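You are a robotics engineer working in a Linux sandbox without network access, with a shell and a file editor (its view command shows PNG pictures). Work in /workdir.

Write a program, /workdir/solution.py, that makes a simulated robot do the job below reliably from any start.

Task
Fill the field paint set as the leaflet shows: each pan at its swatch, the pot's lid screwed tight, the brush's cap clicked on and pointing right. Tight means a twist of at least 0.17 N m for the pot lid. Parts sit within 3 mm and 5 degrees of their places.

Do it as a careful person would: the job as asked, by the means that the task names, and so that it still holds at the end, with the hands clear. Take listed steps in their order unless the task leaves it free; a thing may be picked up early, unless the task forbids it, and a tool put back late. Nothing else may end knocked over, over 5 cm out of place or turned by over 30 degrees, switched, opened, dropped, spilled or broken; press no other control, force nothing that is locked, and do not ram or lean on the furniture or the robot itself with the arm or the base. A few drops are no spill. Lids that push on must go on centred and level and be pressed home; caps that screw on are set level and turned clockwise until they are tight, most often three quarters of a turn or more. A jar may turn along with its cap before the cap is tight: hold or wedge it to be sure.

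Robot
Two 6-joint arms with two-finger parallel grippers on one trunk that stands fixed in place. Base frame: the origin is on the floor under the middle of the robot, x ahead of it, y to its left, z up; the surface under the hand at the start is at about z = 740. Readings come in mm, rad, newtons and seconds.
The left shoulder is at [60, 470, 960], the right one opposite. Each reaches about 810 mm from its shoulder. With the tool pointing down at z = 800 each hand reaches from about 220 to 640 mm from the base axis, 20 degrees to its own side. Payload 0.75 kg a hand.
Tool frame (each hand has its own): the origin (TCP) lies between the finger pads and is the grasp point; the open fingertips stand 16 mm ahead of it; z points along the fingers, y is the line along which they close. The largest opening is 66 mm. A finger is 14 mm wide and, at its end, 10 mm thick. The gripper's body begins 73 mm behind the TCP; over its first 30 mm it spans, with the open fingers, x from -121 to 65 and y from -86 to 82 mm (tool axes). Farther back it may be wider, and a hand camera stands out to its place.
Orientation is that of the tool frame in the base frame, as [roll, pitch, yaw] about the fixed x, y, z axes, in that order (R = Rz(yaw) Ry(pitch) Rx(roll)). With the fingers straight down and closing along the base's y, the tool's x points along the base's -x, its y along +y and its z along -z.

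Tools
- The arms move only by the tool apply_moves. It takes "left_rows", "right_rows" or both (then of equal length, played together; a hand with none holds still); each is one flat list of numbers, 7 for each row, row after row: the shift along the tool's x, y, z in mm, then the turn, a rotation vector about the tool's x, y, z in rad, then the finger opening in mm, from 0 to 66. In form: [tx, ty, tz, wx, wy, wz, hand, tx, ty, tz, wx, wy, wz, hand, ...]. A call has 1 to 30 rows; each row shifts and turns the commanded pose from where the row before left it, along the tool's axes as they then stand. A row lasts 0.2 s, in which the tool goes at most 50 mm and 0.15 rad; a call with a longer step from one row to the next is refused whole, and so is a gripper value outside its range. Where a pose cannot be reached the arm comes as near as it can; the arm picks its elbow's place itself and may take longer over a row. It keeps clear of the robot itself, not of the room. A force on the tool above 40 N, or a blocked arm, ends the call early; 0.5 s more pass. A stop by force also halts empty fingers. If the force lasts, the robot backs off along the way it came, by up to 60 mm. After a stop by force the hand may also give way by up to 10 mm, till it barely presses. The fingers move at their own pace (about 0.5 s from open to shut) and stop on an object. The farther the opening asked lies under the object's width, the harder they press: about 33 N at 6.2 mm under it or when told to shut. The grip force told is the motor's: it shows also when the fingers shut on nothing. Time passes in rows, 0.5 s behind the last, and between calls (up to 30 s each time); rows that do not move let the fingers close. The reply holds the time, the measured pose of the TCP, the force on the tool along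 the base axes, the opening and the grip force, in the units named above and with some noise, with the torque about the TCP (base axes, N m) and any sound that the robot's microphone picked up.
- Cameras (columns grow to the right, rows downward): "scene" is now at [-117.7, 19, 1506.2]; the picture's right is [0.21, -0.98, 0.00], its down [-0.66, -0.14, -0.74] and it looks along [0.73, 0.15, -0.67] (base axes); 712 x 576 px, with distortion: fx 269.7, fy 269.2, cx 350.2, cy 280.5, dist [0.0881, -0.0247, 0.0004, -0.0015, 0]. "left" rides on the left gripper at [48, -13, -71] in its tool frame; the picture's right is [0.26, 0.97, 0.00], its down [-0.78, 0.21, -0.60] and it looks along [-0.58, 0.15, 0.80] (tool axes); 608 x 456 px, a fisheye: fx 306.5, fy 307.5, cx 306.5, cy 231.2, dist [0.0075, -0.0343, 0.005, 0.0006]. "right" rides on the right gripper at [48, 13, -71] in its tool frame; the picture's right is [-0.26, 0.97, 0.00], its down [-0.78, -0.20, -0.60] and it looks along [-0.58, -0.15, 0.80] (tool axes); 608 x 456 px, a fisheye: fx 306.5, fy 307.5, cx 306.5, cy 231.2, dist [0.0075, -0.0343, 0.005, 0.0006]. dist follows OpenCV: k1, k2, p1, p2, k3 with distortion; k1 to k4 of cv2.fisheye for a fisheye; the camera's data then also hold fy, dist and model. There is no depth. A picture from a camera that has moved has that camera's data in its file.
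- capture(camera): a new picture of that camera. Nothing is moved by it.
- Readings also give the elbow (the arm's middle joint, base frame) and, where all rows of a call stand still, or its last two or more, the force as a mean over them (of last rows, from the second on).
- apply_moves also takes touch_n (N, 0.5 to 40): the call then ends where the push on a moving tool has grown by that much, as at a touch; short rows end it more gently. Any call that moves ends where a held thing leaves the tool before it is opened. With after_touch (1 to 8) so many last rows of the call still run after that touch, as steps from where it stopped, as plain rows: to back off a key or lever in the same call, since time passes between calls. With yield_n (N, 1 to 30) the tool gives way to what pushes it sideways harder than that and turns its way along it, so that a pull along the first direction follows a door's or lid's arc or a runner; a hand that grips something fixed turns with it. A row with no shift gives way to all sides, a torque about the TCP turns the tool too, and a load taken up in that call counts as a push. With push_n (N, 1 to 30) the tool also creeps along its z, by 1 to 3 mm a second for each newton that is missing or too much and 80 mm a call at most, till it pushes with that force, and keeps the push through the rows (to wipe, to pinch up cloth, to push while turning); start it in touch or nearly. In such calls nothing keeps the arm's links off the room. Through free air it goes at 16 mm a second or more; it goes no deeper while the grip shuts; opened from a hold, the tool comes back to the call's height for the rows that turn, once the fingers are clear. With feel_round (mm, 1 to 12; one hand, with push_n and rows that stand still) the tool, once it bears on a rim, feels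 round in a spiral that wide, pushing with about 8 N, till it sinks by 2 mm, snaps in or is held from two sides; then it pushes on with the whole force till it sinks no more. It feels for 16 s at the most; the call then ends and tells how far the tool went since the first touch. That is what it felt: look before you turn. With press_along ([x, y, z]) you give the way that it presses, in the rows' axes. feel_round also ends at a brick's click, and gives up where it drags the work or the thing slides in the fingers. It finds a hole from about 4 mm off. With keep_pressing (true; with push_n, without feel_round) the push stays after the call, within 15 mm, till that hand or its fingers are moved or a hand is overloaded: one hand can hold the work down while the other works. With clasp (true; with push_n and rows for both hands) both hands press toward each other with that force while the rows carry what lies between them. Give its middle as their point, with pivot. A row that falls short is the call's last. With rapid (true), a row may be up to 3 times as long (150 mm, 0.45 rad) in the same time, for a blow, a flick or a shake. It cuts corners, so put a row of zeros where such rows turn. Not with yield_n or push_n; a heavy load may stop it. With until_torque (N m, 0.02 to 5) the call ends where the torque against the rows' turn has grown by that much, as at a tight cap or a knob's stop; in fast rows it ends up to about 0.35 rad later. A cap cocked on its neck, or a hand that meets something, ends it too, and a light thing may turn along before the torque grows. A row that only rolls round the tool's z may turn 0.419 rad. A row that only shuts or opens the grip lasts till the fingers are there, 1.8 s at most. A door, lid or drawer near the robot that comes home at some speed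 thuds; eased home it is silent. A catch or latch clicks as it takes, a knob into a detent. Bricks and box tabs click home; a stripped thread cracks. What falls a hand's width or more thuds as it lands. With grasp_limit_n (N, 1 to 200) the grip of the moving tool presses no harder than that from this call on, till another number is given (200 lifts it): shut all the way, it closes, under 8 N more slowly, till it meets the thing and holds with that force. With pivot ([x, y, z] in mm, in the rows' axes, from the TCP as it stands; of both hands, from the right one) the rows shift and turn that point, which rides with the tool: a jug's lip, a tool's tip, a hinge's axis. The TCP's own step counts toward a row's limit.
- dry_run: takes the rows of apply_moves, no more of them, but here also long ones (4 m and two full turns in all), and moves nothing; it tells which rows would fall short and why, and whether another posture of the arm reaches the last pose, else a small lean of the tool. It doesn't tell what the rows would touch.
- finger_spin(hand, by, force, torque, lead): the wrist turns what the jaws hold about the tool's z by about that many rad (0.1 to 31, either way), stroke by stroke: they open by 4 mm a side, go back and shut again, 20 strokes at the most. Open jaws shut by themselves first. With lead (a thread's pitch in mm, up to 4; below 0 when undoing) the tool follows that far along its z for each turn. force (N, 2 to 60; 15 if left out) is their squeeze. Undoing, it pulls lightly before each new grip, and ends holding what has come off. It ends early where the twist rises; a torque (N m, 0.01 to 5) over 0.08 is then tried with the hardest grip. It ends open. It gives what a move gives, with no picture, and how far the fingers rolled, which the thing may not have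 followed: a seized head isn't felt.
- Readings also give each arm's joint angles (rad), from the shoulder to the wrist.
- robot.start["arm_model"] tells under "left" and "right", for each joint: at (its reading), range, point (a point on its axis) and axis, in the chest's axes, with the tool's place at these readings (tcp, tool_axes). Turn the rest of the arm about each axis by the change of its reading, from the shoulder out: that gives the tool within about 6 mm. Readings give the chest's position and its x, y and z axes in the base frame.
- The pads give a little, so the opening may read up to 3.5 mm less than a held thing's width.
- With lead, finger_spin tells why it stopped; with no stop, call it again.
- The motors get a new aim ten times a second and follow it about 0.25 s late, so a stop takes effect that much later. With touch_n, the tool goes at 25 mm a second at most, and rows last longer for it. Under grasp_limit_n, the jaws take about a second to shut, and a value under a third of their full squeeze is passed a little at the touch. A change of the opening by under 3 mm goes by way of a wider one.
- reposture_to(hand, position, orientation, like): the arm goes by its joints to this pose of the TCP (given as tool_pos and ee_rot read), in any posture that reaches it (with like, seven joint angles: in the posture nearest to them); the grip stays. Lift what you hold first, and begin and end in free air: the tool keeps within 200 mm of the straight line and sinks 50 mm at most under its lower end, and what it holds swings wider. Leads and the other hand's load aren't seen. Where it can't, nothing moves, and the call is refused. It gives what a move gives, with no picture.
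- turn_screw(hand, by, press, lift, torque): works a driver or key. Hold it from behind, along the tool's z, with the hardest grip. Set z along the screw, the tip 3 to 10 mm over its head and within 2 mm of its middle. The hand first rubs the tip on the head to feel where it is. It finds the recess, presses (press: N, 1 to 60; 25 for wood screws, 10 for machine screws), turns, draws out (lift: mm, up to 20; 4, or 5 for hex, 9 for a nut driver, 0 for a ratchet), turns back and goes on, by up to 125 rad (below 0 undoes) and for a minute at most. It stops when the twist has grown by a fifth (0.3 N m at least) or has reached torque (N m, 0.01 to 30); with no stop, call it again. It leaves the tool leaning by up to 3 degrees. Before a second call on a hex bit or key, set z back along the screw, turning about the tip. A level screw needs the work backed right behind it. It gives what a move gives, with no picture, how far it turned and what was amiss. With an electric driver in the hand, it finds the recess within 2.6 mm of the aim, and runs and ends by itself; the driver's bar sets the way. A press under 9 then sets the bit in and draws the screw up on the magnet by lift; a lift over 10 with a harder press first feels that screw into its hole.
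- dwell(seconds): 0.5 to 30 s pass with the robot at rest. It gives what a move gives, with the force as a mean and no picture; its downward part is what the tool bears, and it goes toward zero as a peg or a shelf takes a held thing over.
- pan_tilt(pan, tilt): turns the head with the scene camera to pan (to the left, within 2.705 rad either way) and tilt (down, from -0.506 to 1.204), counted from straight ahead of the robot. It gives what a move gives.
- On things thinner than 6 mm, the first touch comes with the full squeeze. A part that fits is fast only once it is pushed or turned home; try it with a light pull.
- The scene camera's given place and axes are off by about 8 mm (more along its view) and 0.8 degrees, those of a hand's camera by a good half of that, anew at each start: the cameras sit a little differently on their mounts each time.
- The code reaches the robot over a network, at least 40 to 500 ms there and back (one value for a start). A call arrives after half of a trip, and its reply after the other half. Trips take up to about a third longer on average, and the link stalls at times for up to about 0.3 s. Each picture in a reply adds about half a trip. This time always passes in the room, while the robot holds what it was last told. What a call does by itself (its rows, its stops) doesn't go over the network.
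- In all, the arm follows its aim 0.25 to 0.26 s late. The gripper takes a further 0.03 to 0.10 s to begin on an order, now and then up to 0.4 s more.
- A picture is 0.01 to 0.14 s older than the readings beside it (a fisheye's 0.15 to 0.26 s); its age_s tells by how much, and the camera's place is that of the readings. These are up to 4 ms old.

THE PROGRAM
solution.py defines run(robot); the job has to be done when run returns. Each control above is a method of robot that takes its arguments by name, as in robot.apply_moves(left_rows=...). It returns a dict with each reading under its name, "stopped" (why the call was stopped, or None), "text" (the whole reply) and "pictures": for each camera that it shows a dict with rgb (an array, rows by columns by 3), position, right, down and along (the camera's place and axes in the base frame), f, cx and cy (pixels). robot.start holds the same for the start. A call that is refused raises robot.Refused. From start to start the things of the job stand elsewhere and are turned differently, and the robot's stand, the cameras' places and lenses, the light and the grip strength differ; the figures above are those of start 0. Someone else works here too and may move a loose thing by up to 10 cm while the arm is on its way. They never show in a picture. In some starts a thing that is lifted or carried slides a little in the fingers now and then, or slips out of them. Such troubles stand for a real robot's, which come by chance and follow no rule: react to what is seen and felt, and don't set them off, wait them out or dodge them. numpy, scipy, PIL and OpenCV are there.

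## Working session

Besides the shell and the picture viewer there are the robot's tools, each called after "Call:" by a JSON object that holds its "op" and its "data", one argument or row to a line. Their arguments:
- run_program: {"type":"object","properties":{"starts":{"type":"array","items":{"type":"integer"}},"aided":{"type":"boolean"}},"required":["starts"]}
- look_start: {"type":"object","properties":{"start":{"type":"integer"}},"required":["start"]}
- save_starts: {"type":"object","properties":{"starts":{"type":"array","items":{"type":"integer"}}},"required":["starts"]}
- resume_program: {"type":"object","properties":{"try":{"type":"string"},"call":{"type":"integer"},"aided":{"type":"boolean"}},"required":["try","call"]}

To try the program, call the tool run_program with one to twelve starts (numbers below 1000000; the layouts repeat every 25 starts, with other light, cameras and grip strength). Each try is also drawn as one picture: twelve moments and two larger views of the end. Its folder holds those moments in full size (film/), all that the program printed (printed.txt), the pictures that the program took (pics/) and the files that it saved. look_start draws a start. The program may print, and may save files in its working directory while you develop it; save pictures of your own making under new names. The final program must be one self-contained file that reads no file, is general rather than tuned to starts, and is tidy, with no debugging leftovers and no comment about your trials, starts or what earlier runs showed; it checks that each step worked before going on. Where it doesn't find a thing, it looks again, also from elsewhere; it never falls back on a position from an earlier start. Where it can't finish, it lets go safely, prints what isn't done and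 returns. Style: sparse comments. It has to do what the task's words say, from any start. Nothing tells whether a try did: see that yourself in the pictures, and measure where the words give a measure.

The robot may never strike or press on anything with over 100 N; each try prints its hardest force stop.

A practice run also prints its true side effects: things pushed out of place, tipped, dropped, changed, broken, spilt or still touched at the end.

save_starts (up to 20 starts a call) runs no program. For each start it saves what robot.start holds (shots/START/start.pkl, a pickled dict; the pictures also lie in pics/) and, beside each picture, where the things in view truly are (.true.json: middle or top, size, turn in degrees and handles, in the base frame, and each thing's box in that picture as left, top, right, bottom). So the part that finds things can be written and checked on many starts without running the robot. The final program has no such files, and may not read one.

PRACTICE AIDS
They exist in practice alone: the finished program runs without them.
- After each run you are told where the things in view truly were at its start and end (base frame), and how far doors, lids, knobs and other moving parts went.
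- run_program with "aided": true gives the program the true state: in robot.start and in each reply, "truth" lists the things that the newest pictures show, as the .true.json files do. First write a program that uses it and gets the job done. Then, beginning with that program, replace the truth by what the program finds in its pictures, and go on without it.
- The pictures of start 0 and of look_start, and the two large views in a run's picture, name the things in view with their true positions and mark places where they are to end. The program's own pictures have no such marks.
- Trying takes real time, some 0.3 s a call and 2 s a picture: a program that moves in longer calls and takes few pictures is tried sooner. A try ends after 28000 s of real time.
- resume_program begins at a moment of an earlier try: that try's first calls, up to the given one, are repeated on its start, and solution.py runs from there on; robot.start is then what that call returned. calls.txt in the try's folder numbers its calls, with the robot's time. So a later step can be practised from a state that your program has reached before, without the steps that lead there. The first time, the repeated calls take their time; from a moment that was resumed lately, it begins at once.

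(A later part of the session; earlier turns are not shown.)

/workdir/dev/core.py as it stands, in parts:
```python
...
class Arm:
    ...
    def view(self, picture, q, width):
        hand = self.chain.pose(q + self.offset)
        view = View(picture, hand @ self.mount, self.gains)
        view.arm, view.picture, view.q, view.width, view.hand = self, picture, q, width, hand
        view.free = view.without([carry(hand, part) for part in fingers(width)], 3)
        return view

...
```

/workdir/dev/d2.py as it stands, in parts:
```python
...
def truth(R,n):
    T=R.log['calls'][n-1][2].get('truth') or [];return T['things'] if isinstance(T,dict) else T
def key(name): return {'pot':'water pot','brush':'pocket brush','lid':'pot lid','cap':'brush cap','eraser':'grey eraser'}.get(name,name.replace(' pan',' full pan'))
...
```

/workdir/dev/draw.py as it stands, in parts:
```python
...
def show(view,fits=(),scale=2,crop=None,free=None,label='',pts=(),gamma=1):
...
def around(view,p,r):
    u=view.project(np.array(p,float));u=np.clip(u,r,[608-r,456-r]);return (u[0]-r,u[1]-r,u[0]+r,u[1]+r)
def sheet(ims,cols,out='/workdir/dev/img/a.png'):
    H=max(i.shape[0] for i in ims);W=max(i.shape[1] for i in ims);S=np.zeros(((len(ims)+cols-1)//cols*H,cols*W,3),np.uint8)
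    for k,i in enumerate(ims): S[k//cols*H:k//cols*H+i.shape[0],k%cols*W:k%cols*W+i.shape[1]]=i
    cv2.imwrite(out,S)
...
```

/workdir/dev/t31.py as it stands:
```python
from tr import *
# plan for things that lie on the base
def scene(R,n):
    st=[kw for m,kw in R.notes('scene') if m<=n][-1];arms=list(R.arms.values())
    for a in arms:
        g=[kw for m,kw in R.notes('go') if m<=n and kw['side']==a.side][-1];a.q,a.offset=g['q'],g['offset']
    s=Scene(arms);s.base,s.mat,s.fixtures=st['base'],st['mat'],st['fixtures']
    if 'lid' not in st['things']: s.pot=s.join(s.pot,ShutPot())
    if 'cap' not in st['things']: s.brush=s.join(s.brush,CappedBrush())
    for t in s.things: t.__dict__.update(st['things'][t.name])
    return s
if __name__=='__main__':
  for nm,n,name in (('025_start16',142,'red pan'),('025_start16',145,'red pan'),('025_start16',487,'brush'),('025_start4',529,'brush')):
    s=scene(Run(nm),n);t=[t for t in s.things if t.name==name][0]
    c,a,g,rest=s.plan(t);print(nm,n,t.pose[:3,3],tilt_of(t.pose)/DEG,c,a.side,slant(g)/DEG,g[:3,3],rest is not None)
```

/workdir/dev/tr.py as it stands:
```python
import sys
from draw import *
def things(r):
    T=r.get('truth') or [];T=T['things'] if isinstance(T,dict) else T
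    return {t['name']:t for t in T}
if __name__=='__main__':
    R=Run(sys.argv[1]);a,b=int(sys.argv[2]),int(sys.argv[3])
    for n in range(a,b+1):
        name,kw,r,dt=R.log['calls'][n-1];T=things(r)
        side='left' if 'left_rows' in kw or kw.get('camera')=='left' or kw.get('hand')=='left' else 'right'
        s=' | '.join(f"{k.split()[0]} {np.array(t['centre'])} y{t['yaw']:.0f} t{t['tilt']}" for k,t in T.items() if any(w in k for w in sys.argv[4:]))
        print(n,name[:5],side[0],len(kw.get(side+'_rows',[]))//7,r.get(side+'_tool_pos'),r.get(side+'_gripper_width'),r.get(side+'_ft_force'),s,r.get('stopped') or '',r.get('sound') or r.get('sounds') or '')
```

```bash
cd /workdir/dev; sed -n 381,740p src/g_job.py
```

```text
            self.move(arm, self.hand_for(lid, shifted(on_neck, shift)), pace=2, touching=True)
            miss = self.load_pose(arm)[:3, 3] - on_neck[:3, 3]
            say('    cover', miss, arm.force, self.tru(arm, 'pot'))  #dev
            if miss[2] < 2.3:
                self.release(arm)
                return
            shift[:2] -= 1.5 * unit(miss[:2])
        self.move(arm, raised(arm.pose, 15), pace=10)

    def slide_on(self, arm, way):
        """Dips the cap's mouth into the groove ahead of the bristles and slides it over them."""
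        cap, trim = arm.load, np.zeros(3)
        self.aim(arm, self.hand_for(cap, raised(cap.dipped(cap.slide[0]), 8)), 1.2)
        for gap in cap.slide:
            self.move(arm, self.hand_for(cap, shifted(cap.dipped(gap), trim)), pace=3, touching=True)
            miss = carry(self.load_pose(arm) - cap.dipped(gap), cap.mouth)
            say('    slide', gap, miss, trim, self.tru(arm, 'brush', 'base'))  #dev
            if norm(miss[1:]) > 3.5:
                self.move(arm, shifted(arm.pose, self.scene.base[:3, :3] @ (cap.slide[0] - gap, 0, 1)), pace=4, rest=0)
                self.move(arm, raised(arm.pose, 15), pace=10)
                return
            trim = np.clip(trim - miss * (0, 0.6, 0.7), -4, 4)
        self.release(arm)
        say('    slid', self.tru(arm, 'brush', 'base'))  #dev
        cap.placed = True

    def tru(self, arm, *names):  #dev
        T = arm.reply.get('truth') or []; T = T['things'] if isinstance(T, dict) else T  #dev
        return ' | '.join(f"{t['name'].split()[-1]} {t['centre']} y{t['yaw']:.0f} t{t['tilt']}" for t in T if any(n in t['name'] for n in names))  #dev

    def inspect(self, arm, *things):
        """Looks from where the hand is for the base, and for the things in their places."""
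        view = arm.look()
        found = self.see_base(view.blind_to(things, 4))
        return all([self.sits(view, thing) for thing in things]) and found

    def over_lid(self, arm):
        """Looks at the lid from above with the wrist wound back. Gives the pose that grips it."""
        lid = self.scene.lid

        def grip():
            return arm.wound_back(flat(*lid.pose[:3, 3]) @ lid.grip(0))

        arm.opening = OPEN
        for _ in range(3):
            self.travel(arm, raised(grip(), 30))
            if self.inspect(arm, lid) and apart(arm.pose, grip()) < 10:
                return grip()
        raise Trouble('the lid was not seen on the pot')

    def heard(self, arm):  #dev
        return arm.reply.get('heard', '')  #dev

    def run_down(self):
        """Turns the lid down its thread stroke by stroke, pressing the pot lightly into its hollow."""
        scene, lid = self.scene, self.scene.lid
        arm = min(self.arms, key=lambda arm: scene.seating(arm, lid, lid.grip(0)[None])[0][0])
        met = False
        for _ in range(5):
            grip = self.over_lid(arm)
            height = carry(inv(scene.base @ lid.seat), lid.pose[:3, 3])[2]
            say('   height', height)  #dev
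            if height < 0.7 + met:
                lid.fast = True
                return
            arm.opening = lid.size[0] + PLAY
            self.move(arm, raised(grip, 12), pace=12, rest=0)
            self.aim(arm, grip, 1.2, 1.3)
            arm.grip(lid.size[0] - SQUEEZE)
            if not arm.holding:
                raise Trouble('the fingers did not close on the lid')
            arm.roll(0, 1, rest=4, push_n=10, keep_pressing=True)
            arm.roll(2 * WRIST_TURN, 0.2, until_torque=0.1, push_n=10)
            say('    twist', arm.force, arm.moment, self.tru(arm, 'pot'))  #dev
            met = bool(arm.stopped)
            if met and 'torque' not in arm.stopped:
                raise Trouble(f'the {arm.side} arm was stopped: {arm.stopped}')
            self.move(arm, arm.pose, touching=True)
            arm.grip(lid.size[0] + PLAY)
            self.move(arm, raised(arm.pose, 20), pace=10, rest=0)

    def meeting(self, arm, holder):
        """The pose, aslant, in which one hand can hold the pot's side while the other turns the lid."""
        poses = np.array([frame((x, y, z), turn(UP * (aside - 90 * holder.outward) * DEG) @ turn((0, 45 * DEG, 0)))
                          for x, y, z, aside in product((350, 410, 470), range(-80, 81, 40), (830, 860), (-15, 0, 15))])
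        costs = sum(self.scene.effort(who, poses @ grip, OPEN)
                    for who, grip in ((holder, SIDE_GRIP), (holder, SIDE_GRIP @ STANDOFF), (arm, arm.load.grip(0))))
        say('  meeting', poses[costs.argmin()][:3, 3], costs.min())  #dev
        return poses[costs.argmin()]

    def tighten(self, arm):
        """The other hand holds the pot's body while this one twists the lid tight."""
        pot, holder = arm.load, self.other(arm)
        meeting = self.meeting(arm, holder)
        starts = np.array([meeting @ flat(0, 0, 0, heading * DEG) @ pot.grip(0) for heading in (120, 90, 60, 30)])
        self.travel(arm, starts[np.nanargmax(arm.room_to_roll(starts))])
        self.look(arm)
        grip = frame((arm.pose @ pot.held)[:3, 3], meeting[:3, :3]) @ SIDE_GRIP
        holder.opening = OPEN
        self.travel(holder, grip @ STANDOFF, alone=False)
        try:
            self.move(holder, grip @ frame((0, 0, -42)), pace=16, rest=0)
            self.move(holder, grip, pace=8)
            holder.grip(pot.size[0] - SQUEEZE)
            say('    holder', (inv(grip) @ holder.pose)[:3, 3], holder.width, holder.force, self.tru(holder, 'pot'))  #dev
            if not pot.size[0] - Pot.give < holder.width < pot.size[0] + 1:
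                raise Trouble('the fingers did not close on the pot')
            twists = [0.0]
            while len(twists) < 16 and not pot.fast:
                arm.roll(0.14, 0.08, rest=2)
                twists.append(-arm.pose[:3, 2] @ arm.moment)
                say('    wring', twists[-1], arm.reply[arm.side + '_gripper_force'], arm.reply[holder.side + '_gripper_force'], arm.reply[holder.side + '_gripper_width'], self.tru(arm, 'pot'), self.heard(arm))  #dev
                if arm.stopped:
                    raise Trouble(f'the {arm.side} arm was stopped: {arm.stopped}')
                pot.fast = np.mean(twists[-2:]) > TIGHT
        finally:
            holder.grip(OPEN)
            holder.go(grip @ STANDOFF, pace=16)

    def hold_base(self, arm):
        """Presses the base onto the mat with shut fingers, behind the groove's closed end."""
        scene = self.scene
        holds = np.array([frame((x, GROOVE_Y + 2, 0), pointing(heading, lean))
                          for x, heading, lean in product((-98, -80), np.arange(16) * np.pi / 8, (0, 10 * DEG))])
        crowding = np.exp((hand_points(holds, 0)[..., 0].max(1) + 25) / 8)
        hold = scene.base @ holds[(scene.effort(arm, raised(scene.base, 12) @ holds, 0) + crowding).argmin()]
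        arm.opening = 0.0
        self.travel(arm, raised(hold, 30))
        self.move(arm, raised(hold, 4), pace=8, rest=0)
        self.move(arm, raised(hold, -9), pace=3, touching=True)
        say('    hold', carry(inv(scene.base), arm.pose[:3, 3]), arm.force, self.tru(arm, 'base'))  #dev
        if abs(self.headroom(arm.pose, 0)) > 4:
            raise Trouble('the base could not be held')

    def click_on(self):
        """One hand holds the base while the other pushes the cap along the groove till it snaps."""
        scene, cap = self.scene, self.scene.cap

        def behind(x, y=0.0, z=0.0):
            """Shut fingers just above the base and behind the cap, when that is x from its place."""
            return scene.base @ cap.seat @ frame((cap.size[0] / 2 + 7 + x, y, z + 1), pointing(np.pi, 10 * DEG))

        stroke = np.array([behind(40, 0, 20), behind(-15, 0, 20)])
        arm = min(self.arms, key=lambda arm: scene.effort(arm, stroke, 0).sum())
        holder = self.other(arm)
        self.hold_base(holder)
        arm.opening = OPEN
        self.travel(arm, behind(-10, 0, 60), alone=False)
        self.inspect(arm, scene.brush, cap)
        if not (scene.brush.placed and cap.placed):
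            raise Trouble('the cap was not seen in line with the brush')
        gap = carry(inv(scene.base @ cap.seat), cap.pose[:3, 3])[0]
        arm.opening = 0.0
        self.move(arm, behind(gap + 9, 0, 40), behind(gap + 9, 0, 15), pace=10, rest=0)
        self.aim(arm, behind(gap + 9), 1.5, 1.0)
        trim, arm.sounds = np.zeros(2), ''
        for x in [x for x in (16, 8) if x < gap + 9] + list(range(3, -24, -2)):
            self.move(arm, behind(x, *trim), pace=3, touching=True)
            off = (arm.pose - behind(0))[:3, 3] @ scene.base[:3, :3]
            say('    push', x, off, trim, arm.force @ scene.base[:3, :3], self.tru(arm, 'brush', 'base'), arm.sounds)  #dev
            trim = np.clip(trim - 0.6 * off[1:], -6, 6)
            if 'snap' in arm.sounds or norm(arm.force) > 31:
                break
        self.move(arm, behind(off[0] + 12), behind(off[0] + 20, 0, 35), pace=8, rest=0)
        cap.fast = 'snap' in arm.sounds
        self.move(holder, raised(holder.pose, 30), pace=10)
        arm.opening = holder.opening = OPEN
        if not cap.fast:
            raise Trouble('the cap did not snap on')

    def look_closely(self, point, angles):
        """A near view of a point, by the arm and from the heading and lean that come easiest."""
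        options = []
        for arm in self.arms:
            poses = np.array([arm.facing(point, distance, pointing(*angle))
                              for angle, distance in product(angles, (135, 150))])
            costs = self.scene.effort(arm, poses, OPEN) + arm.detour(poses) + [0, 0.5] * len(angles)
            options.append((costs.min(), arm, poses[costs.argmin()]))
        cost, arm, pose = min(options, key=lambda option: option[0])
        if cost > HOPELESS:
            raise Trouble(f'no hand can look closely at {point.round()}')
        arm.opening = OPEN
        self.travel(arm, pose)
        return arm.look()

    def find_front(self, thing):
        """Looks at a thing along its x to tell its front from its back."""
        for _ in range(3):
            if thing.pose is None:
                self.seek(thing)
            headings = [yaw_of(thing.pose) + end + aside for end, aside in product((0, np.pi), (0, -0.3, 0.3))]
            view = self.look_closely(thing.pose[:3, 3], [(heading, 30 * DEG) for heading in headings])
            self.spot(view, thing)
            toward = None if thing.pose is None else unit(carry(inv(thing.pose), view.eye))[0]
            if toward is not None and abs(toward) > 0.5:
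                if thing.shows_front(view, np.sign(toward)) == (toward > 0):
                    thing.pose = thing.pose @ flat(0, 0, 0, np.pi)
                thing.front_seen = True
                return
        raise Trouble(f'the front of the {thing.name} was not made out')

    def bring(self, thing):
        """One go at a thing: it ends in its place, or lies where it is easier to take."""
        scene = self.scene
        arm, grip, rest = self.hover_over(thing)
        self.take(arm, thing, grip)
        if isinstance(thing, ShutPot) and not thing.fast:
            self.tighten(arm)
        if isinstance(thing, Fallen) and rest is None:
            spin, way = scene.seating(arm, thing, inv(thing.held)[None], from_here=True)[1][0]
            rest = scene.base @ way @ spin
        put = {scene.lid: self.cover, scene.brush: self.lay, scene.cap: self.slide_on}.get(thing, self.insert)
        for _ in range(3 * (rest is None and (thing is not scene.cap or scene.brush.placed))):
            way = self.line_up(arm)
            if way is None:
                thing.misses[arm.side] += 1
                break
            put(arm, way)
            if not arm.load:
                if not thing.placed:
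                    self.inspect(arm, thing)
                return
        self.set_down(arm, rest)

    def regain(self, pan):
        """Looks for a lost pan; if it has fallen over, it is rolled a quarter turn toward paint side up."""
        found = self.seek(pan, *map(Fallen, Fallen.sizes))
        if found is not pan:
            try:
                self.bring(found)
            finally:
                pan.lose()
                pan.last_seen = found.last_seen

    def recover(self):
        """Frees both hands and lifts them clear."""
        for arm in self.arms:
            thing = arm.load
            if thing and arm.holding:
                try:
                    self.move(arm, raised(arm.pose, 20), pace=10)
                    self.set_down(arm)
                except Trouble as trouble:
                    print(trouble)
            if arm.load:
                thing.last_seen, arm.load = arm.pose[:3, 3], None
                thing.lose()
            if arm.pose[2, 3] < BASE_Z + 50:
                if arm.width > 3:
                    arm.grip(arm.width + 6)
                arm.go(raised(arm.pose, 35), pace=12)
            arm.opening = OPEN

    def work_on(self, thing):
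        """The next step toward a thing's place; a brush that has left its own is first freed of the cap."""
        scene = self.scene
        fasten = {scene.lid: self.run_down, scene.cap: self.click_on}.get(thing)
        if thing in (scene.brush, scene.cap) and not scene.brush.placed:
            capped = scene.cap in scene.standing() and in_groove(scene.base, scene.cap.pose)
            self.bring(scene.cap if capped else scene.brush)
        elif thing in scene.pans and thing.pose is None:
            self.regain(thing)
        elif thing.placed and fasten:
            fasten()
        else:
            self.bring(thing)

    def place(self, thing):
        for _ in range(12):
            if thing.done:
                break
            say('==', thing.name)  #dev
            try:
                self.work_on(thing)
            except Trouble as trouble:
                say('  TROUBLE', trouble)  #dev
                thing.trouble = trouble
                self.scene.shunned.append(self.goal)
                self.recover()
        self.scene.shunned.clear()
        return thing.done

    def fill(self):
        """Puts in, in the leaflet's order, whatever is not yet in."""
        scene = self.scene
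        for thing in scene.pans + [scene.eraser, scene.plate]:
            self.place(thing)
        if self.place(scene.pot) and scene.lid in scene.things and self.place(scene.lid):
            scene.pot = scene.join(scene.pot, ShutPot())
            self.place(scene.pot)
        if self.place(scene.brush) and scene.cap in scene.things and self.place(scene.cap):
            scene.brush = scene.join(scene.brush, CappedBrush())

    def check(self):
        """Looks the set over from near by; what is not seen in its place from any of three sides counts as out."""
        scene = self.scene
        doubtful = [thing for thing in scene.things if thing.placed]
        while doubtful:
            thing = doubtful[0]
            for heading in (0, 55, -55):
                group = [other.pose[:3, 3] for other in doubtful
                         if apart(other.pose, thing.pose) < (10 if heading else 75)]
                angles = [((heading + aside) * DEG, lean * DEG)
                          for aside, lean in product((0, 20, -20), (0, 12, 24, 36))]
                view = self.look_closely(np.mean(group, 0), angles)
                if self.see_base(view):
                    doubtful = [other for other in doubtful if not self.confirms(view, other)]
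                else:
                    self.seek_base([view.arm])
                if thing not in doubtful:
                    break
            else:
                thing.placed = False
                doubtful.remove(thing)

    def confirms(self, view, thing):
        pose = thing.pose
        if norm(view.eye - pose[:3, 3]) > 168:
            return False
        tall = [other for other in self.scene.standing(thing) if other.size[2] > 20 and apart(other.pose, pose) > 10]
        sits = self.sits(view.blind_to(tall), thing)
        thing.placed, thing.pose = True, thing.pose if sits else pose
        return sits

    def withdraw(self):
        self.recover()
        for arm in self.arms:
            try:
                self.park(arm)
            except Trouble as trouble:
                print(trouble)


def run(robot):
    job = Job(robot)
    try:
        job.set_up()
        for _ in range(3):
            job.fill()
            if any(thing.placed for thing in job.scene.things):
                job.check()
            if all(thing.done for thing in job.scene.things):
                break
    except Trouble as trouble:
        print(trouble)
    job.withdraw()
    undone = [thing for thing in job.scene.things if not thing.done]
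    for thing in undone:
        state = thing.fastening if thing.placed else 'in its place'
        print(f'Not done: the {thing.name} is not {state}.', thing.trouble or '')
    if not undone:
        print('The paint set is filled.')
```

```bash
cd /workdir/runs/043_start313; ls; ls film | head -30; grep -n -i -E "cap|snap|TROUBLE|mouth" log.txt | cut -c1-220 | tail -70
```

```text
calls.txt
film
film.png
log.pkl
log.txt
pics
printed.txt
solution.py
00_0s.png
01_45s.png
02_123s.png
03_183s.png
04_252s.png
05_344s.png
06_532s.png
07_738s.png
08_916s.png
09_1074s.png
10_1322s.png
11_1478s.png
438:530  955s     slide 34 [ 2.43 -0.24 -0.76] [0.   1.9  2.48] base [345.0, -37.0, 760.0] y-90 t0 | brush [274.0, -75.0, 771.0] y-179 t90 | cap [276.0, -159.0, 774.0] y7 t92
439:531  958s     slide 26 [2.54 1.61 0.03] [0.   2.04 3.01] base [347.0, -31.0, 760.0] y-92 t0 | brush [276.0, -67.0, 771.0] y180 t90 | cap [277.0, -151.0, 775.0] y7 t92
440:534  960s     slid base [347.0, -31.0, 760.0] y-92 t0 | brush [275.0, -67.0, 770.0] y179 t90 | cap [274.0, -154.0, 766.0] y-125 t70
441:534  960s == cap
444:540  983s   sits cap [31.54 -1.57 -0.2 ] [ 0.17 -0.66  4.65] 0.70 1.00 540
445:540  983s   TROUBLE the cap was not seen in line with the brush
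446:541  988s == cap
447:541  988s   plan cap right 6.35 lean 15.29 skew 0.00 None
449:544  993s     spot cap [ 270.41 -140.91  763.  ] -81.44 2.94 0.48 1.00
450:546  996s     spot cap [ 271.17 -149.64  764.38] -78.75 14.32 0.69 1.00
451:546  996s mouth 0.26
452:546 1002s   plan cap right 30.99 lean 45.00 skew 0.00 [ 395.2  -182.09]
453:548 1006s     spot cap [ 272.5  -151.84  762.65] 97.81 0.41 0.71 1.00
454:548 1006s   seek cap 0
456:552 1014s     spot cap [ 273.35 -147.11  757.33] -86.38 0.08 0.23 1.00
457:552 1014s mouth 0.19
458:552 1020s   plan cap right 26.93 lean 31.00 skew 0.00 [ 395.2  -182.09]
459:554 1023s     spot cap [ 272.03 -150.54  762.65] 97.69 0.24 0.71 1.00
460:556 1026s     spot cap [ 269.51 -142.87  764.37] -76.80 0.23 0.61 1.00
461:556 1026s mouth 0.32
462:556 1032s   plan cap right 30.14 lean 38.00 skew 0.00 [ 395.2  -182.09]
463:558 1035s     spot cap [ 272.36 -150.86  762.6 ] 97.98 0.30 0.75 1.00
464:558 1040s   plan cap right 19.01 lean 8.00 skew 0.00 [ 299.2  -182.09]
465:561 1045s     spot cap [ 271.77 -151.61  762.8 ] 101.63 16.55 0.92 1.00
466:561 1050s   plan cap right 18.62 lean 16.00 skew 0.00 [ 299.2  -182.09]
467:563 1053s     spot cap [ 271.81 -150.33  764.46] 101.24 17.57 1.00 1.00
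468:563 1053s   TROUBLE the cap was not seen at rest
469:565 1054s == cap
484:582 1083s == cap
485:582 1088s   plan cap right 22.74 lean 16.00 skew 0.00 [ 395.2  -182.09]
486:584 1092s     spot cap [ 269.37 -151.17  759.8 ] 103.25 2.24 0.77 1.00
487:584 1097s   plan cap right 21.99 lean 31.00 skew 0.00 [ 323.2  -182.09]
491:589 1103s   set down cap [ 323.2  -182.09  757.  ] 135.00
492:596 1111s     spot cap [ 323.17 -180.62  757.78] 134.76 0.02 1.00 1.00
493:596 1111s == cap
494:596 1112s   plan cap right 6.18 lean 8.00 skew 0.00 None
495:599 1116s     spot cap [ 323.99 -181.53  757.03] 134.67 0.08 1.00 1.00
496:599 1116s   plan cap right 3.79 lean 8.00 skew 0.00 None
503:608 1131s     slide 56 [ 0.65 -0.15  0.12] [0. 0. 0.] base [343.0, -32.0, 760.0] y-92 t0 | brush [271.0, -71.0, 770.0] y178 t90 | cap [266.0, -161.0, 772.0] y16 t85
504:609 1132s     slide 56 [-0.47  0.17 -0.14] [ 0.    0.09 -0.08] base [343.0, -32.0, 760.0] y-92 t0 | brush [271.0, -71.0, 770.0] y178 t90 | cap [267.0, -160.0, 772.0] y14 t85
505:610 1134s     slide 50 [ 0.5  -0.31  0.24] [ 0.   -0.02  0.01] base [343.0, -32.0, 760.0] y-92 t0 | brush [271.0, -71.0, 770.0] y178 t90 | cap [267.0, -155.0, 772.0] y15 t85
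506:611 1136s     slide 42 [ 0.38  0.8  -0.16] [ 0.    0.17 -0.16] base [343.0, -32.0, 760.0] y-92 t0 | brush [271.0, -71.0, 770.0] y178 t90 | cap [268.0, -147.0, 772.0] y15 t85
507:612 1139s     slide 34 [ 0.55 -0.33 -0.17] [ 0.   -0.31 -0.04] base [343.0, -32.0, 760.0] y-92 t0 | brush [271.0, -71.0, 770.0] y178 t90 | cap [267.0, -139.0, 772.0] y15 t85
508:613 1141s     slide 26 [ 0.81  0.29 -0.15] [ 0.   -0.11  0.08] base [343.0, -32.0, 760.0] y-92 t0 | brush [271.0, -71.0, 770.0] y178 t90 | cap [268.0, -131.0, 772.0] y15 t85
509:616 1143s     slid base [343.0, -32.0, 760.0] y-92 t0 | brush [271.0, -71.0, 770.0] y178 t90 | cap [268.0, -131.0, 770.0] y-2 t90
510:616 1143s == cap
514:622 1167s   sits cap [26.2  -0.87 -0.05] [-0.03  1.2  -0.72] 0.77 1.00 622
517:626 1194s     push 16 [16.03  0.59 -0.53] [0. 0.] [ 3.28 -2.19 -0.02] base [343.0, -32.0, 760.0] y-92 t0 | brush [270.0, -71.0, 770.0] y178 t90 | cap [268.0, -121.0, 770.0] y-2 t90 
518:627 1200s     push 8 [ 9.52 -0.96 -0.56] [-0.35  0.32] [ 3.17 -1.89  1.28] base [343.0, -32.0, 760.0] y-92 t0 | brush [270.0, -71.0, 770.0] y178 t90 | cap [268.0, -114.0, 770.0] y-2 t90 
519:628 1205s     push 3 [ 3.72 -0.2   0.91] [0.22 0.65] [ 3.08 -2.3  -0.01] base [343.0, -32.0, 760.0] y-92 t0 | brush [270.0, -68.0, 770.0] y178 t90 | cap [269.0, -108.0, 770.0] y-2 t90 
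520:629 1208s     push 1 [ 2.38 -0.47 -0.39] [0.34 0.1 ] [ 5.06 -1.63  0.97] base [343.0, -32.0, 760.0] y-92 t0 | brush [270.0, -66.0, 770.0] y178 t90 | cap [269.0, -107.0, 770.0] y-2 t90 
521:630 1212s     push -1 [ 2.2  -0.35 -0.49] [0.62 0.34] [10.74 -3.03  4.54] base [343.0, -32.0, 760.0] y-92 t0 | brush [270.0, -66.0, 770.0] y178 t90 | cap [269.0, -107.0, 770.0] y-2 t90 
522:631 1216s     push -3 [ 2.08 -0.67 -0.44] [0.83 0.63] [11.67 -3.7   5.23] base [343.0, -32.0, 760.0] y-92 t0 | brush [270.0, -66.0, 770.0] y178 t90 | cap [268.0, -107.0, 770.0] y-2 t90 
523:632 1220s     push -5 [ 1.99 -0.46 -0.46] [1.23 0.89] [16.57 -6.23  8.01] base [343.0, -32.0, 760.0] y-92 t0 | brush [270.0, -66.0, 770.0] y178 t90 | cap [268.0, -107.0, 770.0] y-2 t90 
524:633 1225s     push -7 [ 1.88 -0.42 -0.37] [1.51 1.16] [21.92 -6.94 11.08] base [343.0, -32.0, 760.0] y-92 t0 | brush [270.0, -66.0, 770.0] y178 t90 | cap [268.0, -107.0, 770.0] y-2 t90 
525:634 1230s     push -9 [ 1.79 -0.2  -0.47] [1.77 1.39] [ 26.19 -10.68  17.06] base [343.0, -32.0, 760.0] y-92 t0 | brush [270.0, -66.0, 770.0] y178 t90 | cap [268.0, -107.0, 770.0] y-2 t90 
526:636 1239s   TROUBLE the cap did not snap on
527:638 1241s == cap
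531:644 1261s   sits cap [ 1.61 -1.07  0.22] [-0.02  3.54 -0.45] 0.76 1.00 644
533:647 1277s     push 8 [ 8.77 -1.72 -0.76] [0. 0.] [ 3.59 -2.38  0.98] base [343.0, -32.0, 760.0] y-92 t0 | brush [270.0, -67.0, 770.0] y178 t90 | cap [269.0, -107.0, 770.0] y-2 t90 
534:648 1282s     push 3 [ 4.27 -0.26 -0.52] [1.03 0.46] [ 3.78 -2.17  1.08] base [343.0, -32.0, 760.0] y-92 t0 | brush [270.0, -67.0, 770.0] y178 t90 | cap [269.0, -107.0, 770.0] y-2 t90 
535:649 1285s     push 1 [ 2.55 -0.38 -0.62] [1.19 0.77] [ 4.77 -1.74  0.97] base [343.0, -32.0, 760.0] y-92 t0 | brush [270.0, -67.0, 770.0] y178 t90 | cap [269.0, -107.0, 770.0] y-2 t90 
536:650 1289s     push -1 [ 2.38 -0.23 -0.61] [1.41 1.14] [ 7.8  -2.33  1.85] base [343.0, -32.0, 760.0] y-92 t0 | brush [270.0, -67.0, 770.0] y178 t90 | cap [269.0, -107.0, 770.0] y-2 t90 
537:651 1293s     push -3 [ 2.14 -0.12 -0.72] [1.55 1.51] [13.33 -5.24  6.22] base [343.0, -32.0, 760.0] y-92 t0 | brush [270.0, -67.0, 770.0] y178 t90 | cap [269.0, -107.0, 770.0] y-2 t90 
538:652 1298s     push -5 [ 1.96  0.07 -0.76] [1.62 1.94] [17.88 -6.28  8.59] base [343.0, -32.0, 760.0] y-92 t0 | brush [270.0, -67.0, 770.0] y178 t90 | cap [269.0, -107.0, 770.0] y-2 t90 
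539:653 1303s     push -7 [ 1.94  0.14 -0.74] [1.58 2.4 ] [19.6  -6.22 12.18] base [343.0, -32.0, 760.0] y-92 t0 | brush [270.0, -67.0, 770.0] y178 t90 | cap [269.0, -107.0, 770.0] y-2 t90 
540:654 1308s     push -9 [ 1.8   0.16 -0.74] [1.5  2.84] [21.51 -6.45 12.07] base [343.0, -32.0, 760.0] y-92 t0 | brush [270.0, -67.0, 770.0] y178 t90 | cap [269.0, -107.0, 770.0] y-1 t90 
541:655 1313s     push -11 [ 1.65  0.26 -0.74] [1.4  3.28] [24.92 -6.74 11.95] base [343.0, -32.0, 760.0] y-92 t0 | brush [270.0, -67.0, 770.0] y178 t90 | cap [269.0, -107.0, 770.0] y-1 t90 
542:656 1319s     push -13 [ 1.61  0.19 -0.94] [1.25 3.72] [26.09 -5.8  12.14] base [343.0, -32.0, 760.0] y-92 t0 | brush [270.0, -66.0, 770.0] y178 t90 | cap [269.0, -107.0, 770.0] y-1 t90 
543:657 1325s     push -15 [ 0.57  0.53 -0.75] [1.14 4.29] [29.44 -9.07 17.62] base [343.0, -32.0, 760.0] y-92 t0 | brush [270.0, -66.0, 770.0] y178 t90 | cap [269.0, -106.0, 770.0] y-2 t90 snap
```

```bash
cd /workdir/dev; cat x23.py; cat d2.py | head -80; cat m38.py
```

```text
import random
DROP={'armed':False}
_play=Arm.play
def play(self,rows,**o):
    if DROP['armed'] and self.load and len(rows)>7:
        DROP['armed']=False
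        k=random.randrange(2,min(len(rows),28)-3); w=self.width+5
        rows=[r if i<k else r[:6]+[min(66,w)] for i,r in enumerate(rows[:k+3])]+[[0.]*6+[min(66,w)]]*3
        name=self.load.name
        _play(self,rows); self.opening=min(66,w)
        self.command,self.way,self.doubt=self.chain.pose(self.q),np.zeros(6),1.0
        T=self.robot.capture(camera=self.side).get('truth') or []; T=T['things'] if isinstance(T,dict) else T
        say('  DROP',name,'row',k,'hand',self.pose[:3,3],'slant',slant(self.pose)/DEG,[(t['centre'],t['yaw'],t['tilt']) for t in T if name.split()[0] in t['name']])
        self.stopped='dropped'
        return
    _play(self,rows,**o)
Arm.play=play
_take=Job.take; DONE=set(); CHOSEN=[]
def take(self,arm,thing,grip):
    _take(self,arm,thing,grip)
    if thing in CHOSEN and thing not in DONE:
        DONE.add(thing)
        if not isinstance(thing,Pan): DROP['armed']=True; return
        spots=self.scene.spare_places(thing); spots=spots[np.argsort(norm(spots-self.scene.base[:3,3],axis=1))[:30]]
        for _ in range(200):
            h=arm.pose; goal=frame(np.r_[random.choice(spots)[:2],random.uniform(800,830)],h[:3,:3]@turn((0,random.choice((-1,1))*random.uniform(45,70)*DEG,0)))
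            if self.scene.effort(arm,goal[None],30)[0]<15: break
        self.travel(arm,goal); arm.grip(arm.width+12); arm.grip(OPEN)
        T=arm.robot.capture(camera='scene').get('truth') or []; T=T['things'] if isinstance(T,dict) else T
        say('  DROP',thing.name,[(t['centre'],t['yaw'],t['tilt']) for t in T if thing.name.split()[0] in t['name']])
        raise Trouble('dropped')
Job.take=take
_fill=Job.fill
def fill(self):
    s=self.scene
    if not CHOSEN: CHOSEN.extend(random.sample(s.pans,2)+random.sample([s.eraser,s.plate,s.lid,s.brush,s.cap],3))
    _fill(self)
Job.fill=fill
_s=Job.seek
def seek(self,*a,n=[0]):
    n[0]+=1
    if n[0]>26: raise RuntimeError('too many seeks')
    return _s(self,*a)
Job.seek=seek
run=logged(run)
from t31 import *
def truth(R,n):
    T=R.log['calls'][n-1][2].get('truth') or [];return T['things'] if isinstance(T,dict) else T
def key(name): return {'pot':'water pot','brush':'pocket brush','lid':'pot lid','cap':'brush cap','eraser':'grey eraser'}.get(name,name.replace(' pan',' full pan'))
if __name__=='__main__':
  ims=[]
  for f in sorted(glob.glob('/workdir/runs/041_*/log.txt')):
    nm=f.split('/')[-2];R=Run(nm)
    for l in open(f):
        if 'refound' in l and 'None' in l:
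            n=int(l.split()[0]);name=l.split('refound ')[1].split(' None')[0]
            t=[t for t in truth(R,n) if t['name']==key(name)]
            if not t: continue
            v=R.view(n);ims.append(show(v,[],2.6,around(v,t[0]['centre'],45),label=f"{nm[-3:]} {n} {name[:6]} {t[0]['tilt']}"))
  print(t[0]);sheet(ims,7)
import numpy as np
R={
320:"333 13 -90|368 104 770 -91|368 81 770 -90|368 59 770 -90|367 36 770 90|367 12 770 90|367 -10 770 -90|367 -33 770 -90|367 -56 770 89|367 -79 770 -90|305 71 771 90|305 -4 771 -90|305 -64 784 0|263 -24 770 180|305 -64 800 0|262 -64 770 180",
323:"379 -18 -87|408 76 770 -86|409 53 770 -86|411 30 770 93|412 7 770 94|413 -16 770 -86|415 -39 770 93|416 -61 770 -87|417 -85 770 93|419 -107 770 -87|347 39 771 93|352 -36 771 93|356 -96 784 0|310 -60 770 -177|356 -96 800 0|313 -99 770 -176",
319:"345 -53 -89|377 39 770 -89|377 16 770 -89|378 -7 770 -89|378 -30 770 -89|379 -52 770 -88|380 -75 770 -89|380 -98 770 -89|381 -121 770 -88|381 -144 770 -89|316 4 771 92|318 -71 771 -88|319 -130 784 0|275 -92 770 -179|319 -130 800 0|276 -132 770 -179",
304:"347 -102 94|320 -196 770 95|318 -173 770 94|316 -150 770 94|315 -127 770 -85|313 -105 770 94|311 -82 770 95|309 -59 770 95|308 -36 770 -86|306 -13 770 -86|379 -157 771 -86|373 -82 771 95|369 -24 784 0|414 -59 770 4|369 -24 800 0|412 -20 770 4",
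300:"386 96 -92|424 187 770 -92|423 164 770 -92|422 141 770 88|421 118 770 -92|419 95 770 88|419 72 770 -92|418 49 770 -92|417 26 770 88|416 3 770 -92|360 156 771 88|357 80 771 -92|355 22 784 0|313 62 770 177|355 22 800 0|312 23 770 177",
301:"381 1 -90|415 92 770 -90|415 69 770 -90|415 46 770 90|415 23 770 90|415 0 770 -90|415 -23 770 90|415 -46 770 -90|415 -69 770 90|415 -92 770 -90|353 59 771 90|353 -16 771 -90|353 -76 784 0|310 -37 770 -180|353 -76 800 0|310 -77 770 -180",
302:"396 -58 -90|430 34 770 90|430 11 770 -90|430 -12 770 -90|430 -35 770 90|430 -58 770 -90|430 -80 770 -90|430 -104 770 -90|430 -127 770 90|430 -150 770 -90|368 0 771 90|369 -75 771 90|368 -134 784 0|326 -96 770 -180|368 -134 800 0|326 -135 770 -180",
303:"385 -19 -92|422 71 770 -92|422 48 770 88|421 25 770 88|420 2 770 88|419 -21 770 -92|418 -43 770 -92|417 -67 770 88|416 -89 770 88|415 -113 770 88|359 39 771 -92|357 -36 771 88|355 -93 784 0|313 -54 770 178|355 -93 800 0|312 -93 770 178",
305:"382 71 -89|414 164 770 -89|414 141 770 91|415 118 770 -89|415 95 770 91|415 72 770 -89|416 49 770 -89|416 26 770 91|417 3 770 -89|417 -20 770 -89|352 129 771 91|354 54 771 -89|355 -6 784 0|312 33 770 -179|355 -6 800 0|313 -7 770 -179",
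306:"377 4 -83|401 99 770 -83|404 76 770 -84|406 53 770 96|409 30 770 96|411 8 770 -84|414 -15 770 -84|416 -38 770 -84|419 -61 770 96|421 -84 770 -84|343 58 771 -84|352 -17 771 96|359 -75 784 0|311 -42 770 -173|359 -75 800 0|316 -81 770 -173",
307:"369 3 -88|399 96 770 -88|400 73 770 -88|400 50 770 -88|401 27 770 92|402 5 770 -87|403 -18 770 93|405 -42 770 93|406 -65 770 93|407 -87 770 -87|338 60 771 -87|341 -15 771 -87|344 -74 784 0|299 -38 770 -177|344 -74 800 0|301 -77 770 -177",
308:"343 -55 -87|373 39 770 -87|375 16 770 -87|376 -7 770 93|377 -30 770 -87|378 -53 770 93|378 -76 770 93|379 -99 770 -87|380 -122 770 -87|381 -145 770 -87|313 2 771 -88|316 -73 771 92|319 -133 784 0|274 -96 770 -177|319 -133 800 0|276 -135 770 -177",
}
seats=[((i-4)*23,34) for i in range(9)]+[(-58,-28),(17,-28),(76,-28),(37.5,-71),(76,-28),(76.8,-71)]
for k,v in R.items():
    p=[np.array(x.split(),float) for x in v.split('|')]; b=p[0]; a=np.radians(b[2]); M=np.array([[np.cos(a),-np.sin(a)],[np.sin(a),np.cos(a)]])
    off=np.array([(q[:2]-b[:2])@M-s for q,s in zip(p[1:],seats)])
    ang=[(q[3]-b[2]+90)%180-90 for q in p[1:12]]
    print(k,'max off %.1f'%np.linalg.norm(off[[0,1,2,3,4,5,6,7,8,9,10,11,13]],axis=1).max(),'max turn',np.abs(ang).max(),'brush',off[12].round(1),'cap',off[14].round(1),'brush-cap %.1f'%np.linalg.norm(p[13][:2]-p[15][:2]),'lid-pot turn',(p[14][3]-p[12][3])%360)
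```

```bash
cd /workdir/runs/043_start313; ls pics | tail -12; tail -30 log.txt | cut -c1-160
```

```text
660_right.json
660_right.png
677_right.json
677_right.png
700_right.json
700_right.png
718_left.json
718_left.png
721_right.json
721_right.png
723_right.json
723_right.png
649 1285s     push 1 [ 2.55 -0.38 -0.62] [1.19 0.77] [ 4.77 -1.74  0.97] base [343.0, -32.0, 760.0] y-92 t0 | brush [270.0, -67.0, 770.0] y178 t90 | cap [269.0,
650 1289s     push -1 [ 2.38 -0.23 -0.61] [1.41 1.14] [ 7.8  -2.33  1.85] base [343.0, -32.0, 760.0] y-92 t0 | brush [270.0, -67.0, 770.0] y178 t90 | cap [269.0
651 1293s     push -3 [ 2.14 -0.12 -0.72] [1.55 1.51] [13.33 -5.24  6.22] base [343.0, -32.0, 760.0] y-92 t0 | brush [270.0, -67.0, 770.0] y178 t90 | cap [269.0
652 1298s     push -5 [ 1.96  0.07 -0.76] [1.62 1.94] [17.88 -6.28  8.59] base [343.0, -32.0, 760.0] y-92 t0 | brush [270.0, -67.0, 770.0] y178 t90 | cap [269.0
653 1303s     push -7 [ 1.94  0.14 -0.74] [1.58 2.4 ] [19.6  -6.22 12.18] base [343.0, -32.0, 760.0] y-92 t0 | brush [270.0, -67.0, 770.0] y178 t90 | cap [269.0
654 1308s     push -9 [ 1.8   0.16 -0.74] [1.5  2.84] [21.51 -6.45 12.07] base [343.0, -32.0, 760.0] y-92 t0 | brush [270.0, -67.0, 770.0] y178 t90 | cap [269.0
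655 1313s     push -11 [ 1.65  0.26 -0.74] [1.4  3.28] [24.92 -6.74 11.95] base [343.0, -32.0, 760.0] y-92 t0 | brush [270.0, -67.0, 770.0] y178 t90 | cap [269.
656 1319s     push -13 [ 1.61  0.19 -0.94] [1.25 3.72] [26.09 -5.8  12.14] base [343.0, -32.0, 760.0] y-92 t0 | brush [270.0, -66.0, 770.0] y178 t90 | cap [269.
657 1325s     push -15 [ 0.57  0.53 -0.75] [1.14 4.29] [29.44 -9.07 17.62] base [343.0, -32.0, 760.0] y-92 t0 | brush [270.0, -66.0, 770.0] y178 t90 | cap [269.
662 1343s     base [340.89 -27.75 768.69] -91.23 0.14 0.95 455
662 1343s   sits yellow pan [ 0.06 -0.04  0.08] [ 0.11 -0.05  0.13] 1.00 1.00 662
662 1343s   sits orange pan [-0.12 -0.06  0.03] [ 0.14  0.05 -0.08] 1.00 1.00 662
662 1343s   sits red pan [-0.13  0.01 -0.07] [-0.19  0.12 -0.73] 1.00 1.00 662
662 1343s   sits pink pan [-0.06 -0.04  0.2 ] [-0.1  -0.34 -0.46] 1.00 0.92 662
662 1343s   sits purple pan [ 0.05  0.05 -0.06] [-0.01  0.02 -0.38] 1.00 0.32 662
662 1343s   sits blue pan [ 0.05 -0.06 -0.02] [ 0.02  0.11 -0.27] 1.00 0.30 662
662 1343s   sits eraser [ 0.28 -0.02  0.1 ] [ 0.19 -1.33 -0.49] 0.79 1.00 662
662 1343s   sits mixing plate [0.09 0.2  0.13] [ 0.14 -0.14 -0.4 ] 0.95 0.60 662
662 1343s   sits brush [-2.49 -0.11  0.02] [-0.   -0.08 -0.22] 0.00 0.00 662
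665 1353s     base [340.67 -27.4  768.49] -91.77 0.22 0.83 576
665 1353s   sits purple pan [-0.16  0.43 -0.98] [-0.23 -0.53 -0.2 ] 1.00 0.93 665
665 1353s   sits blue pan [ 0.02  0.38 -1.09] [-0.27  0.1  -0.15] 1.00 1.00 665
665 1353s   sits teal pan [ 0.2   0.21 -0.86] [-0.28  0.42 -0.16] 1.00 1.00 665
665 1353s   sits green pan [ 0.37  0.16 -0.89] [-0.37  0.92 -0.56] 1.00 1.00 665
665 1353s   sits brown pan [ 0.6   0.1  -0.77] [-0.38  1.5  -0.53] 1.00 0.97 665
665 1353s   sits pot [ 0.13 -1.02  0.53] [ 0.19 -0.49 -0.07] 0.95 0.71 665
665 1353s   sits brush [-2.5  0.   0. ] [-0. -0. -0.] 0.00 0.00 665
667 1358s     base [340.85 -28.42 768.45] -91.15 0.54 0.62 323
667 1359s   sits brush [-1.57 -1.09  0.04] [-0.19 -1.29 -1.09] 0.90 1.00 667
670 1363s end
```

View /workdir/runs/043_start313/pics/723_right.png

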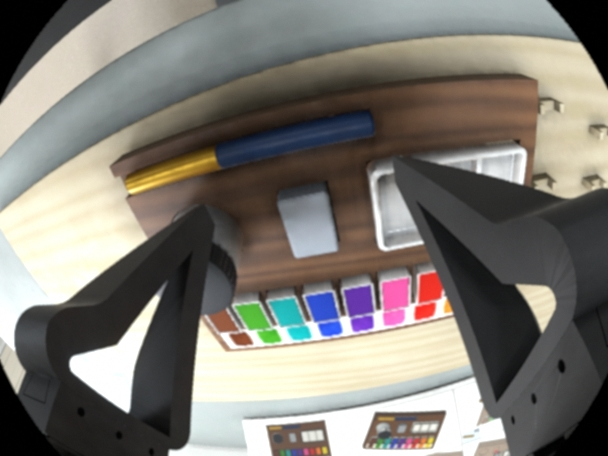

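```bash
cd /workdir/runs; grep -n -A28 "DROP mixing" 043_start306/log.txt | cut -c1-170; echo; grep -n -A28 "DROP mixing" 043_start309/log.txt | cut -c1-170; echo;  grep -n -A24 "DROP brush" 043_start303/log.txt | cut -c1-170
```

```text
283:343  624s   DROP mixing plate row 10 hand [343.1   90.27 800.59] slant 6.29 [([357.0, 171.0, 778.0], -75.0, 0)]
284-343  624s   TROUBLE the left arm was stopped: dropped
285-345  625s == mixing plate
286-345  625s   seek mixing plate 0
287-347  628s     base [374.43   7.96 768.82] -85.74 0.17 0.85 687
288-347  629s   plan mixing plate left 5.29 lean 8.00 skew 0.00 None
289-349  632s     spot mixing plate [357.22 169.31 762.94] 104.92 0.54 0.56 1.00
290-349  632s   seek mixing plate 0
291-351  636s     base [375.12   7.1  768.46] -85.74 0.25 0.80 278
292-351  637s   plan mixing plate left 4.88 lean 8.00 skew 0.00 None
293-353  640s     spot mixing plate [357.59 171.32 768.46] 105.64 4.41 0.60 1.00
294-353  640s   seek mixing plate 0
295-355  644s     base [375.2    8.26 769.5 ] -85.61 0.04 0.95 410
296-355  646s   plan mixing plate left 5.00 lean 8.00 skew 0.00 None
297-357  649s     spot mixing plate [357.77 168.15 762.83] 105.11 0.40 0.48 1.00
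298-357  650s   seek mixing plate 0
299-359  652s     base [374.56   7.11 768.48] -85.78 0.15 0.79 704
300-359  653s   plan mixing plate left 4.45 lean 8.00 skew 0.00 None
301-361  656s     spot mixing plate [357.07 168.93 762.34] 104.92 0.67 0.50 1.00
302-361  657s   seek mixing plate 0
303-363  660s     base [374.75   7.44 768.79] -85.85 0.07 0.83 288
304-363  662s   plan mixing plate left 4.86 lean 8.00 skew 0.00 None
305-365  665s     spot mixing plate [354.09 170.55 772.83] 104.74 5.58 0.72 1.00
306-365  666s   seek mixing plate 0
307-367  669s     base [375.48   8.15 769.57] -85.55 0.11 0.97 437
308-367  670s   plan mixing plate left 5.01 lean 8.00 skew 0.00 None
309-369  673s     spot mixing plate [356.89 170.44 771.49] 103.30 7.29 0.68 1.00
310-369  674s   TROUBLE the mixing plate was not seen at rest
311-371  675s == mixing plate

257:301  575s   DROP mixing plate row 12 hand [333.86   7.43 801.77] slant 13.91 [([391.0, 57.0, 777.0], -74.0, 23)]
258-301  575s   TROUBLE the left arm was stopped: dropped
259-303  576s == mixing plate
260-303  576s   seek mixing plate 0
261-305  580s     base [344.93 -63.29 768.69] -87.20 0.15 0.75 494
262-305  580s   plan mixing plate left 4.77 lean 8.00 skew 0.00 None
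263-307  584s     spot mixing plate [400.74  54.01 764.18] 108.64 10.26 0.48 1.00
264-307  585s   seek mixing plate 0
265-309  589s     base [344.45 -64.44 768.22] -87.33 0.21 0.65 538
266-309  590s   plan mixing plate left 4.34 lean 8.00 skew 0.00 None
267-311  593s     spot mixing plate [399.36  53.96 761.66] 104.20 0.28 0.20 1.00
268-311  593s   seek mixing plate 0
269-313  596s     base [344.6  -64.22 768.73] -87.28 0.22 0.76 318
270-313  597s   plan mixing plate left 4.38 lean 8.00 skew 0.00 None
271-315  600s     spot mixing plate [399.1   51.38 758.57] 102.76 0.21 0.30 1.00
272-315  601s   seek mixing plate 0
273-317  605s     base [345.6  -63.6  767.53] -87.26 0.29 0.85 638
274-317  606s   plan mixing plate left 4.61 lean 8.00 skew 0.00 None
275-319  610s     spot mixing plate [400.71  53.5  764.51] 108.58 12.17 0.48 1.00
276-319  611s   seek mixing plate 0
277-321  615s     base [344.46 -64.53 768.3 ] -87.34 0.05 0.64 528
278-321  615s   plan mixing plate left 4.35 lean 8.00 skew 0.00 None
279-323  619s     spot mixing plate [398.85  53.2  760.54] 102.56 0.31 0.25 1.00
280-323  620s   seek mixing plate 0
281-325  623s     base [344.68 -63.93 768.71] -87.34 0.15 0.79 328
282-325  624s   plan mixing plate left 4.42 lean 8.00 skew 0.00 None
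283-327  627s     spot mixing plate [398.69  52.3  759.44] 102.13 0.28 0.30 1.00
284-327  628s   TROUBLE the mixing plate was not seen at rest
285-329  630s == mixing plate

362:443  794s   DROP brush row 7 hand [338.35  78.64 828.52] slant 0.16 [([367.0, 106.0, 757.0], -92.0, 90), ([375.0, 202.0, 765.0], -92.0, 90)]
363-443  794s   TROUBLE the left arm was stopped: dropped
364-443  794s == brush
365-443  794s   seek brush 0
366-445  797s     base [378.44 -13.69 768.46] -92.85 0.25 0.77 405
367-445  798s   TROUBLE no way was found to bring the brush to its place
368-445  798s == brush
369-445  798s   seek brush 0
370-447  801s     base [377.54 -13.55 768.9 ] -92.92 0.13 0.77 632
371-447  802s   TROUBLE no way was found to bring the brush to its place
372-447  802s == brush
373-447  802s   seek brush 0
374-449  805s     base [377.31 -12.5  770.22] -92.93 0.70 0.74 579
375-449  806s   TROUBLE no way was found to bring the brush to its place
376-449  806s == brush
377-449  806s   seek brush 0
378-451  809s     base [378.4  -13.99 768.07] -92.89 0.25 0.89 299
379-451  809s   TROUBLE no way was found to bring the brush to its place
380-451  809s == brush
381-451  809s   seek brush 0
382-453  813s     base [377.8  -13.7  768.61] -92.89 0.20 0.81 668
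383-453  813s   TROUBLE no way was found to bring the brush to its place
384-453  813s == brush
385-453  813s   seek brush 0
386-455  817s     base [377.21 -12.4  770.35] -92.87 0.72 0.72 566
```

```bash
cd /workdir/dev; export OMP_NUM_THREADS=1 OPENBLAS_NUM_THREADS=1; sed -n 1,60p t31.py; cat > y1.py <<'E'
from d2 import *
ims=[]
for nm,n,name in (('043_start306',349,'mixing plate'),('043_start309',307,'mixing plate'),('043_start303',445,'brush')):
    R=Run(nm); t=[t for t in truth(R,n) if t['name']==key(name)][0]
    v=R.view(n); ims.append(show(v,[],2.4,around(v,t['centre'],110),label=nm))
    print([(t['name'],t['centre'],t['yaw'],t['tilt']) for t in truth(R,n) if not 'pan' in t['name']])
sheet(ims,3)
E
timeout 200 python3 y1.py
```

```text
from tr import *
# plan for things that lie on the base
def scene(R,n):
    st=[kw for m,kw in R.notes('scene') if m<=n][-1];arms=list(R.arms.values())
    for a in arms:
        g=[kw for m,kw in R.notes('go') if m<=n and kw['side']==a.side][-1];a.q,a.offset=g['q'],g['offset']
    s=Scene(arms);s.base,s.mat,s.fixtures=st['base'],st['mat'],st['fixtures']
    if 'lid' not in st['things']: s.pot=s.join(s.pot,ShutPot())
    if 'cap' not in st['things']: s.brush=s.join(s.brush,CappedBrush())
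    for t in s.things: t.__dict__.update(st['things'][t.name])
    return s
if __name__=='__main__':
  for nm,n,name in (('025_start16',142,'red pan'),('025_start16',145,'red pan'),('025_start16',487,'brush'),('025_start4',529,'brush')):
    s=scene(Run(nm),n);t=[t for t in s.things if t.name==name][0]
    c,a,g,rest=s.plan(t);print(nm,n,t.pose[:3,3],tilt_of(t.pose)/DEG,c,a.side,slant(g)/DEG,g[:3,3],rest is not None)
[('paint set base', [378.0, 7.0, 760.0], -86.0, 0), ('mixing plate', [357.0, 171.0, 778.0], -75.0, 0), ('grey eraser', [351.0, -12.0, 771.0], 94.0, 0), ('water pot', [344.0, -208.0, 771.0], -89.0, 0), ('pocket brush', [362.0, 152.0, 765.0], -90.0, 90), ('pot lid', [429.0, -234.0, 757.0], 0.0, 0), ('brush cap', [354.0, 217.0, 765.0], -89.0, 90)]
[('paint set base', [338.0, -64.0, 760.0], -87.0, 0), ('mixing plate', [391.0, 57.0, 777.0], -74.0, 23), ('grey eraser', [311.0, -82.0, 771.0], 92.0, 0), ('water pot', [345.0, -275.0, 771.0], 45.0, 0), ('pocket brush', [328.0, 88.0, 765.0], -82.0, 97), ('pot lid', [409.0, -270.0, 757.0], -89.0, 0), ('brush cap', [318.0, 152.0, 765.0], -89.0, 90)]
[('paint set base', [381.0, -13.0, 760.0], -92.0, 0), ('mixing plate', [355.0, 46.0, 771.0], 88.0, 0), ('grey eraser', [352.0, -30.0, 771.0], 87.0, 0), ('water pot', [350.0, -88.0, 784.0], -132.0, 0), ('pocket brush', [367.0, 106.0, 757.0], -92.0, 90), ('pot lid', [350.0, -88.0, 800.0], 58.0, 0), ('brush cap', [375.0, 202.0, 765.0], -92.0, 90)]
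```

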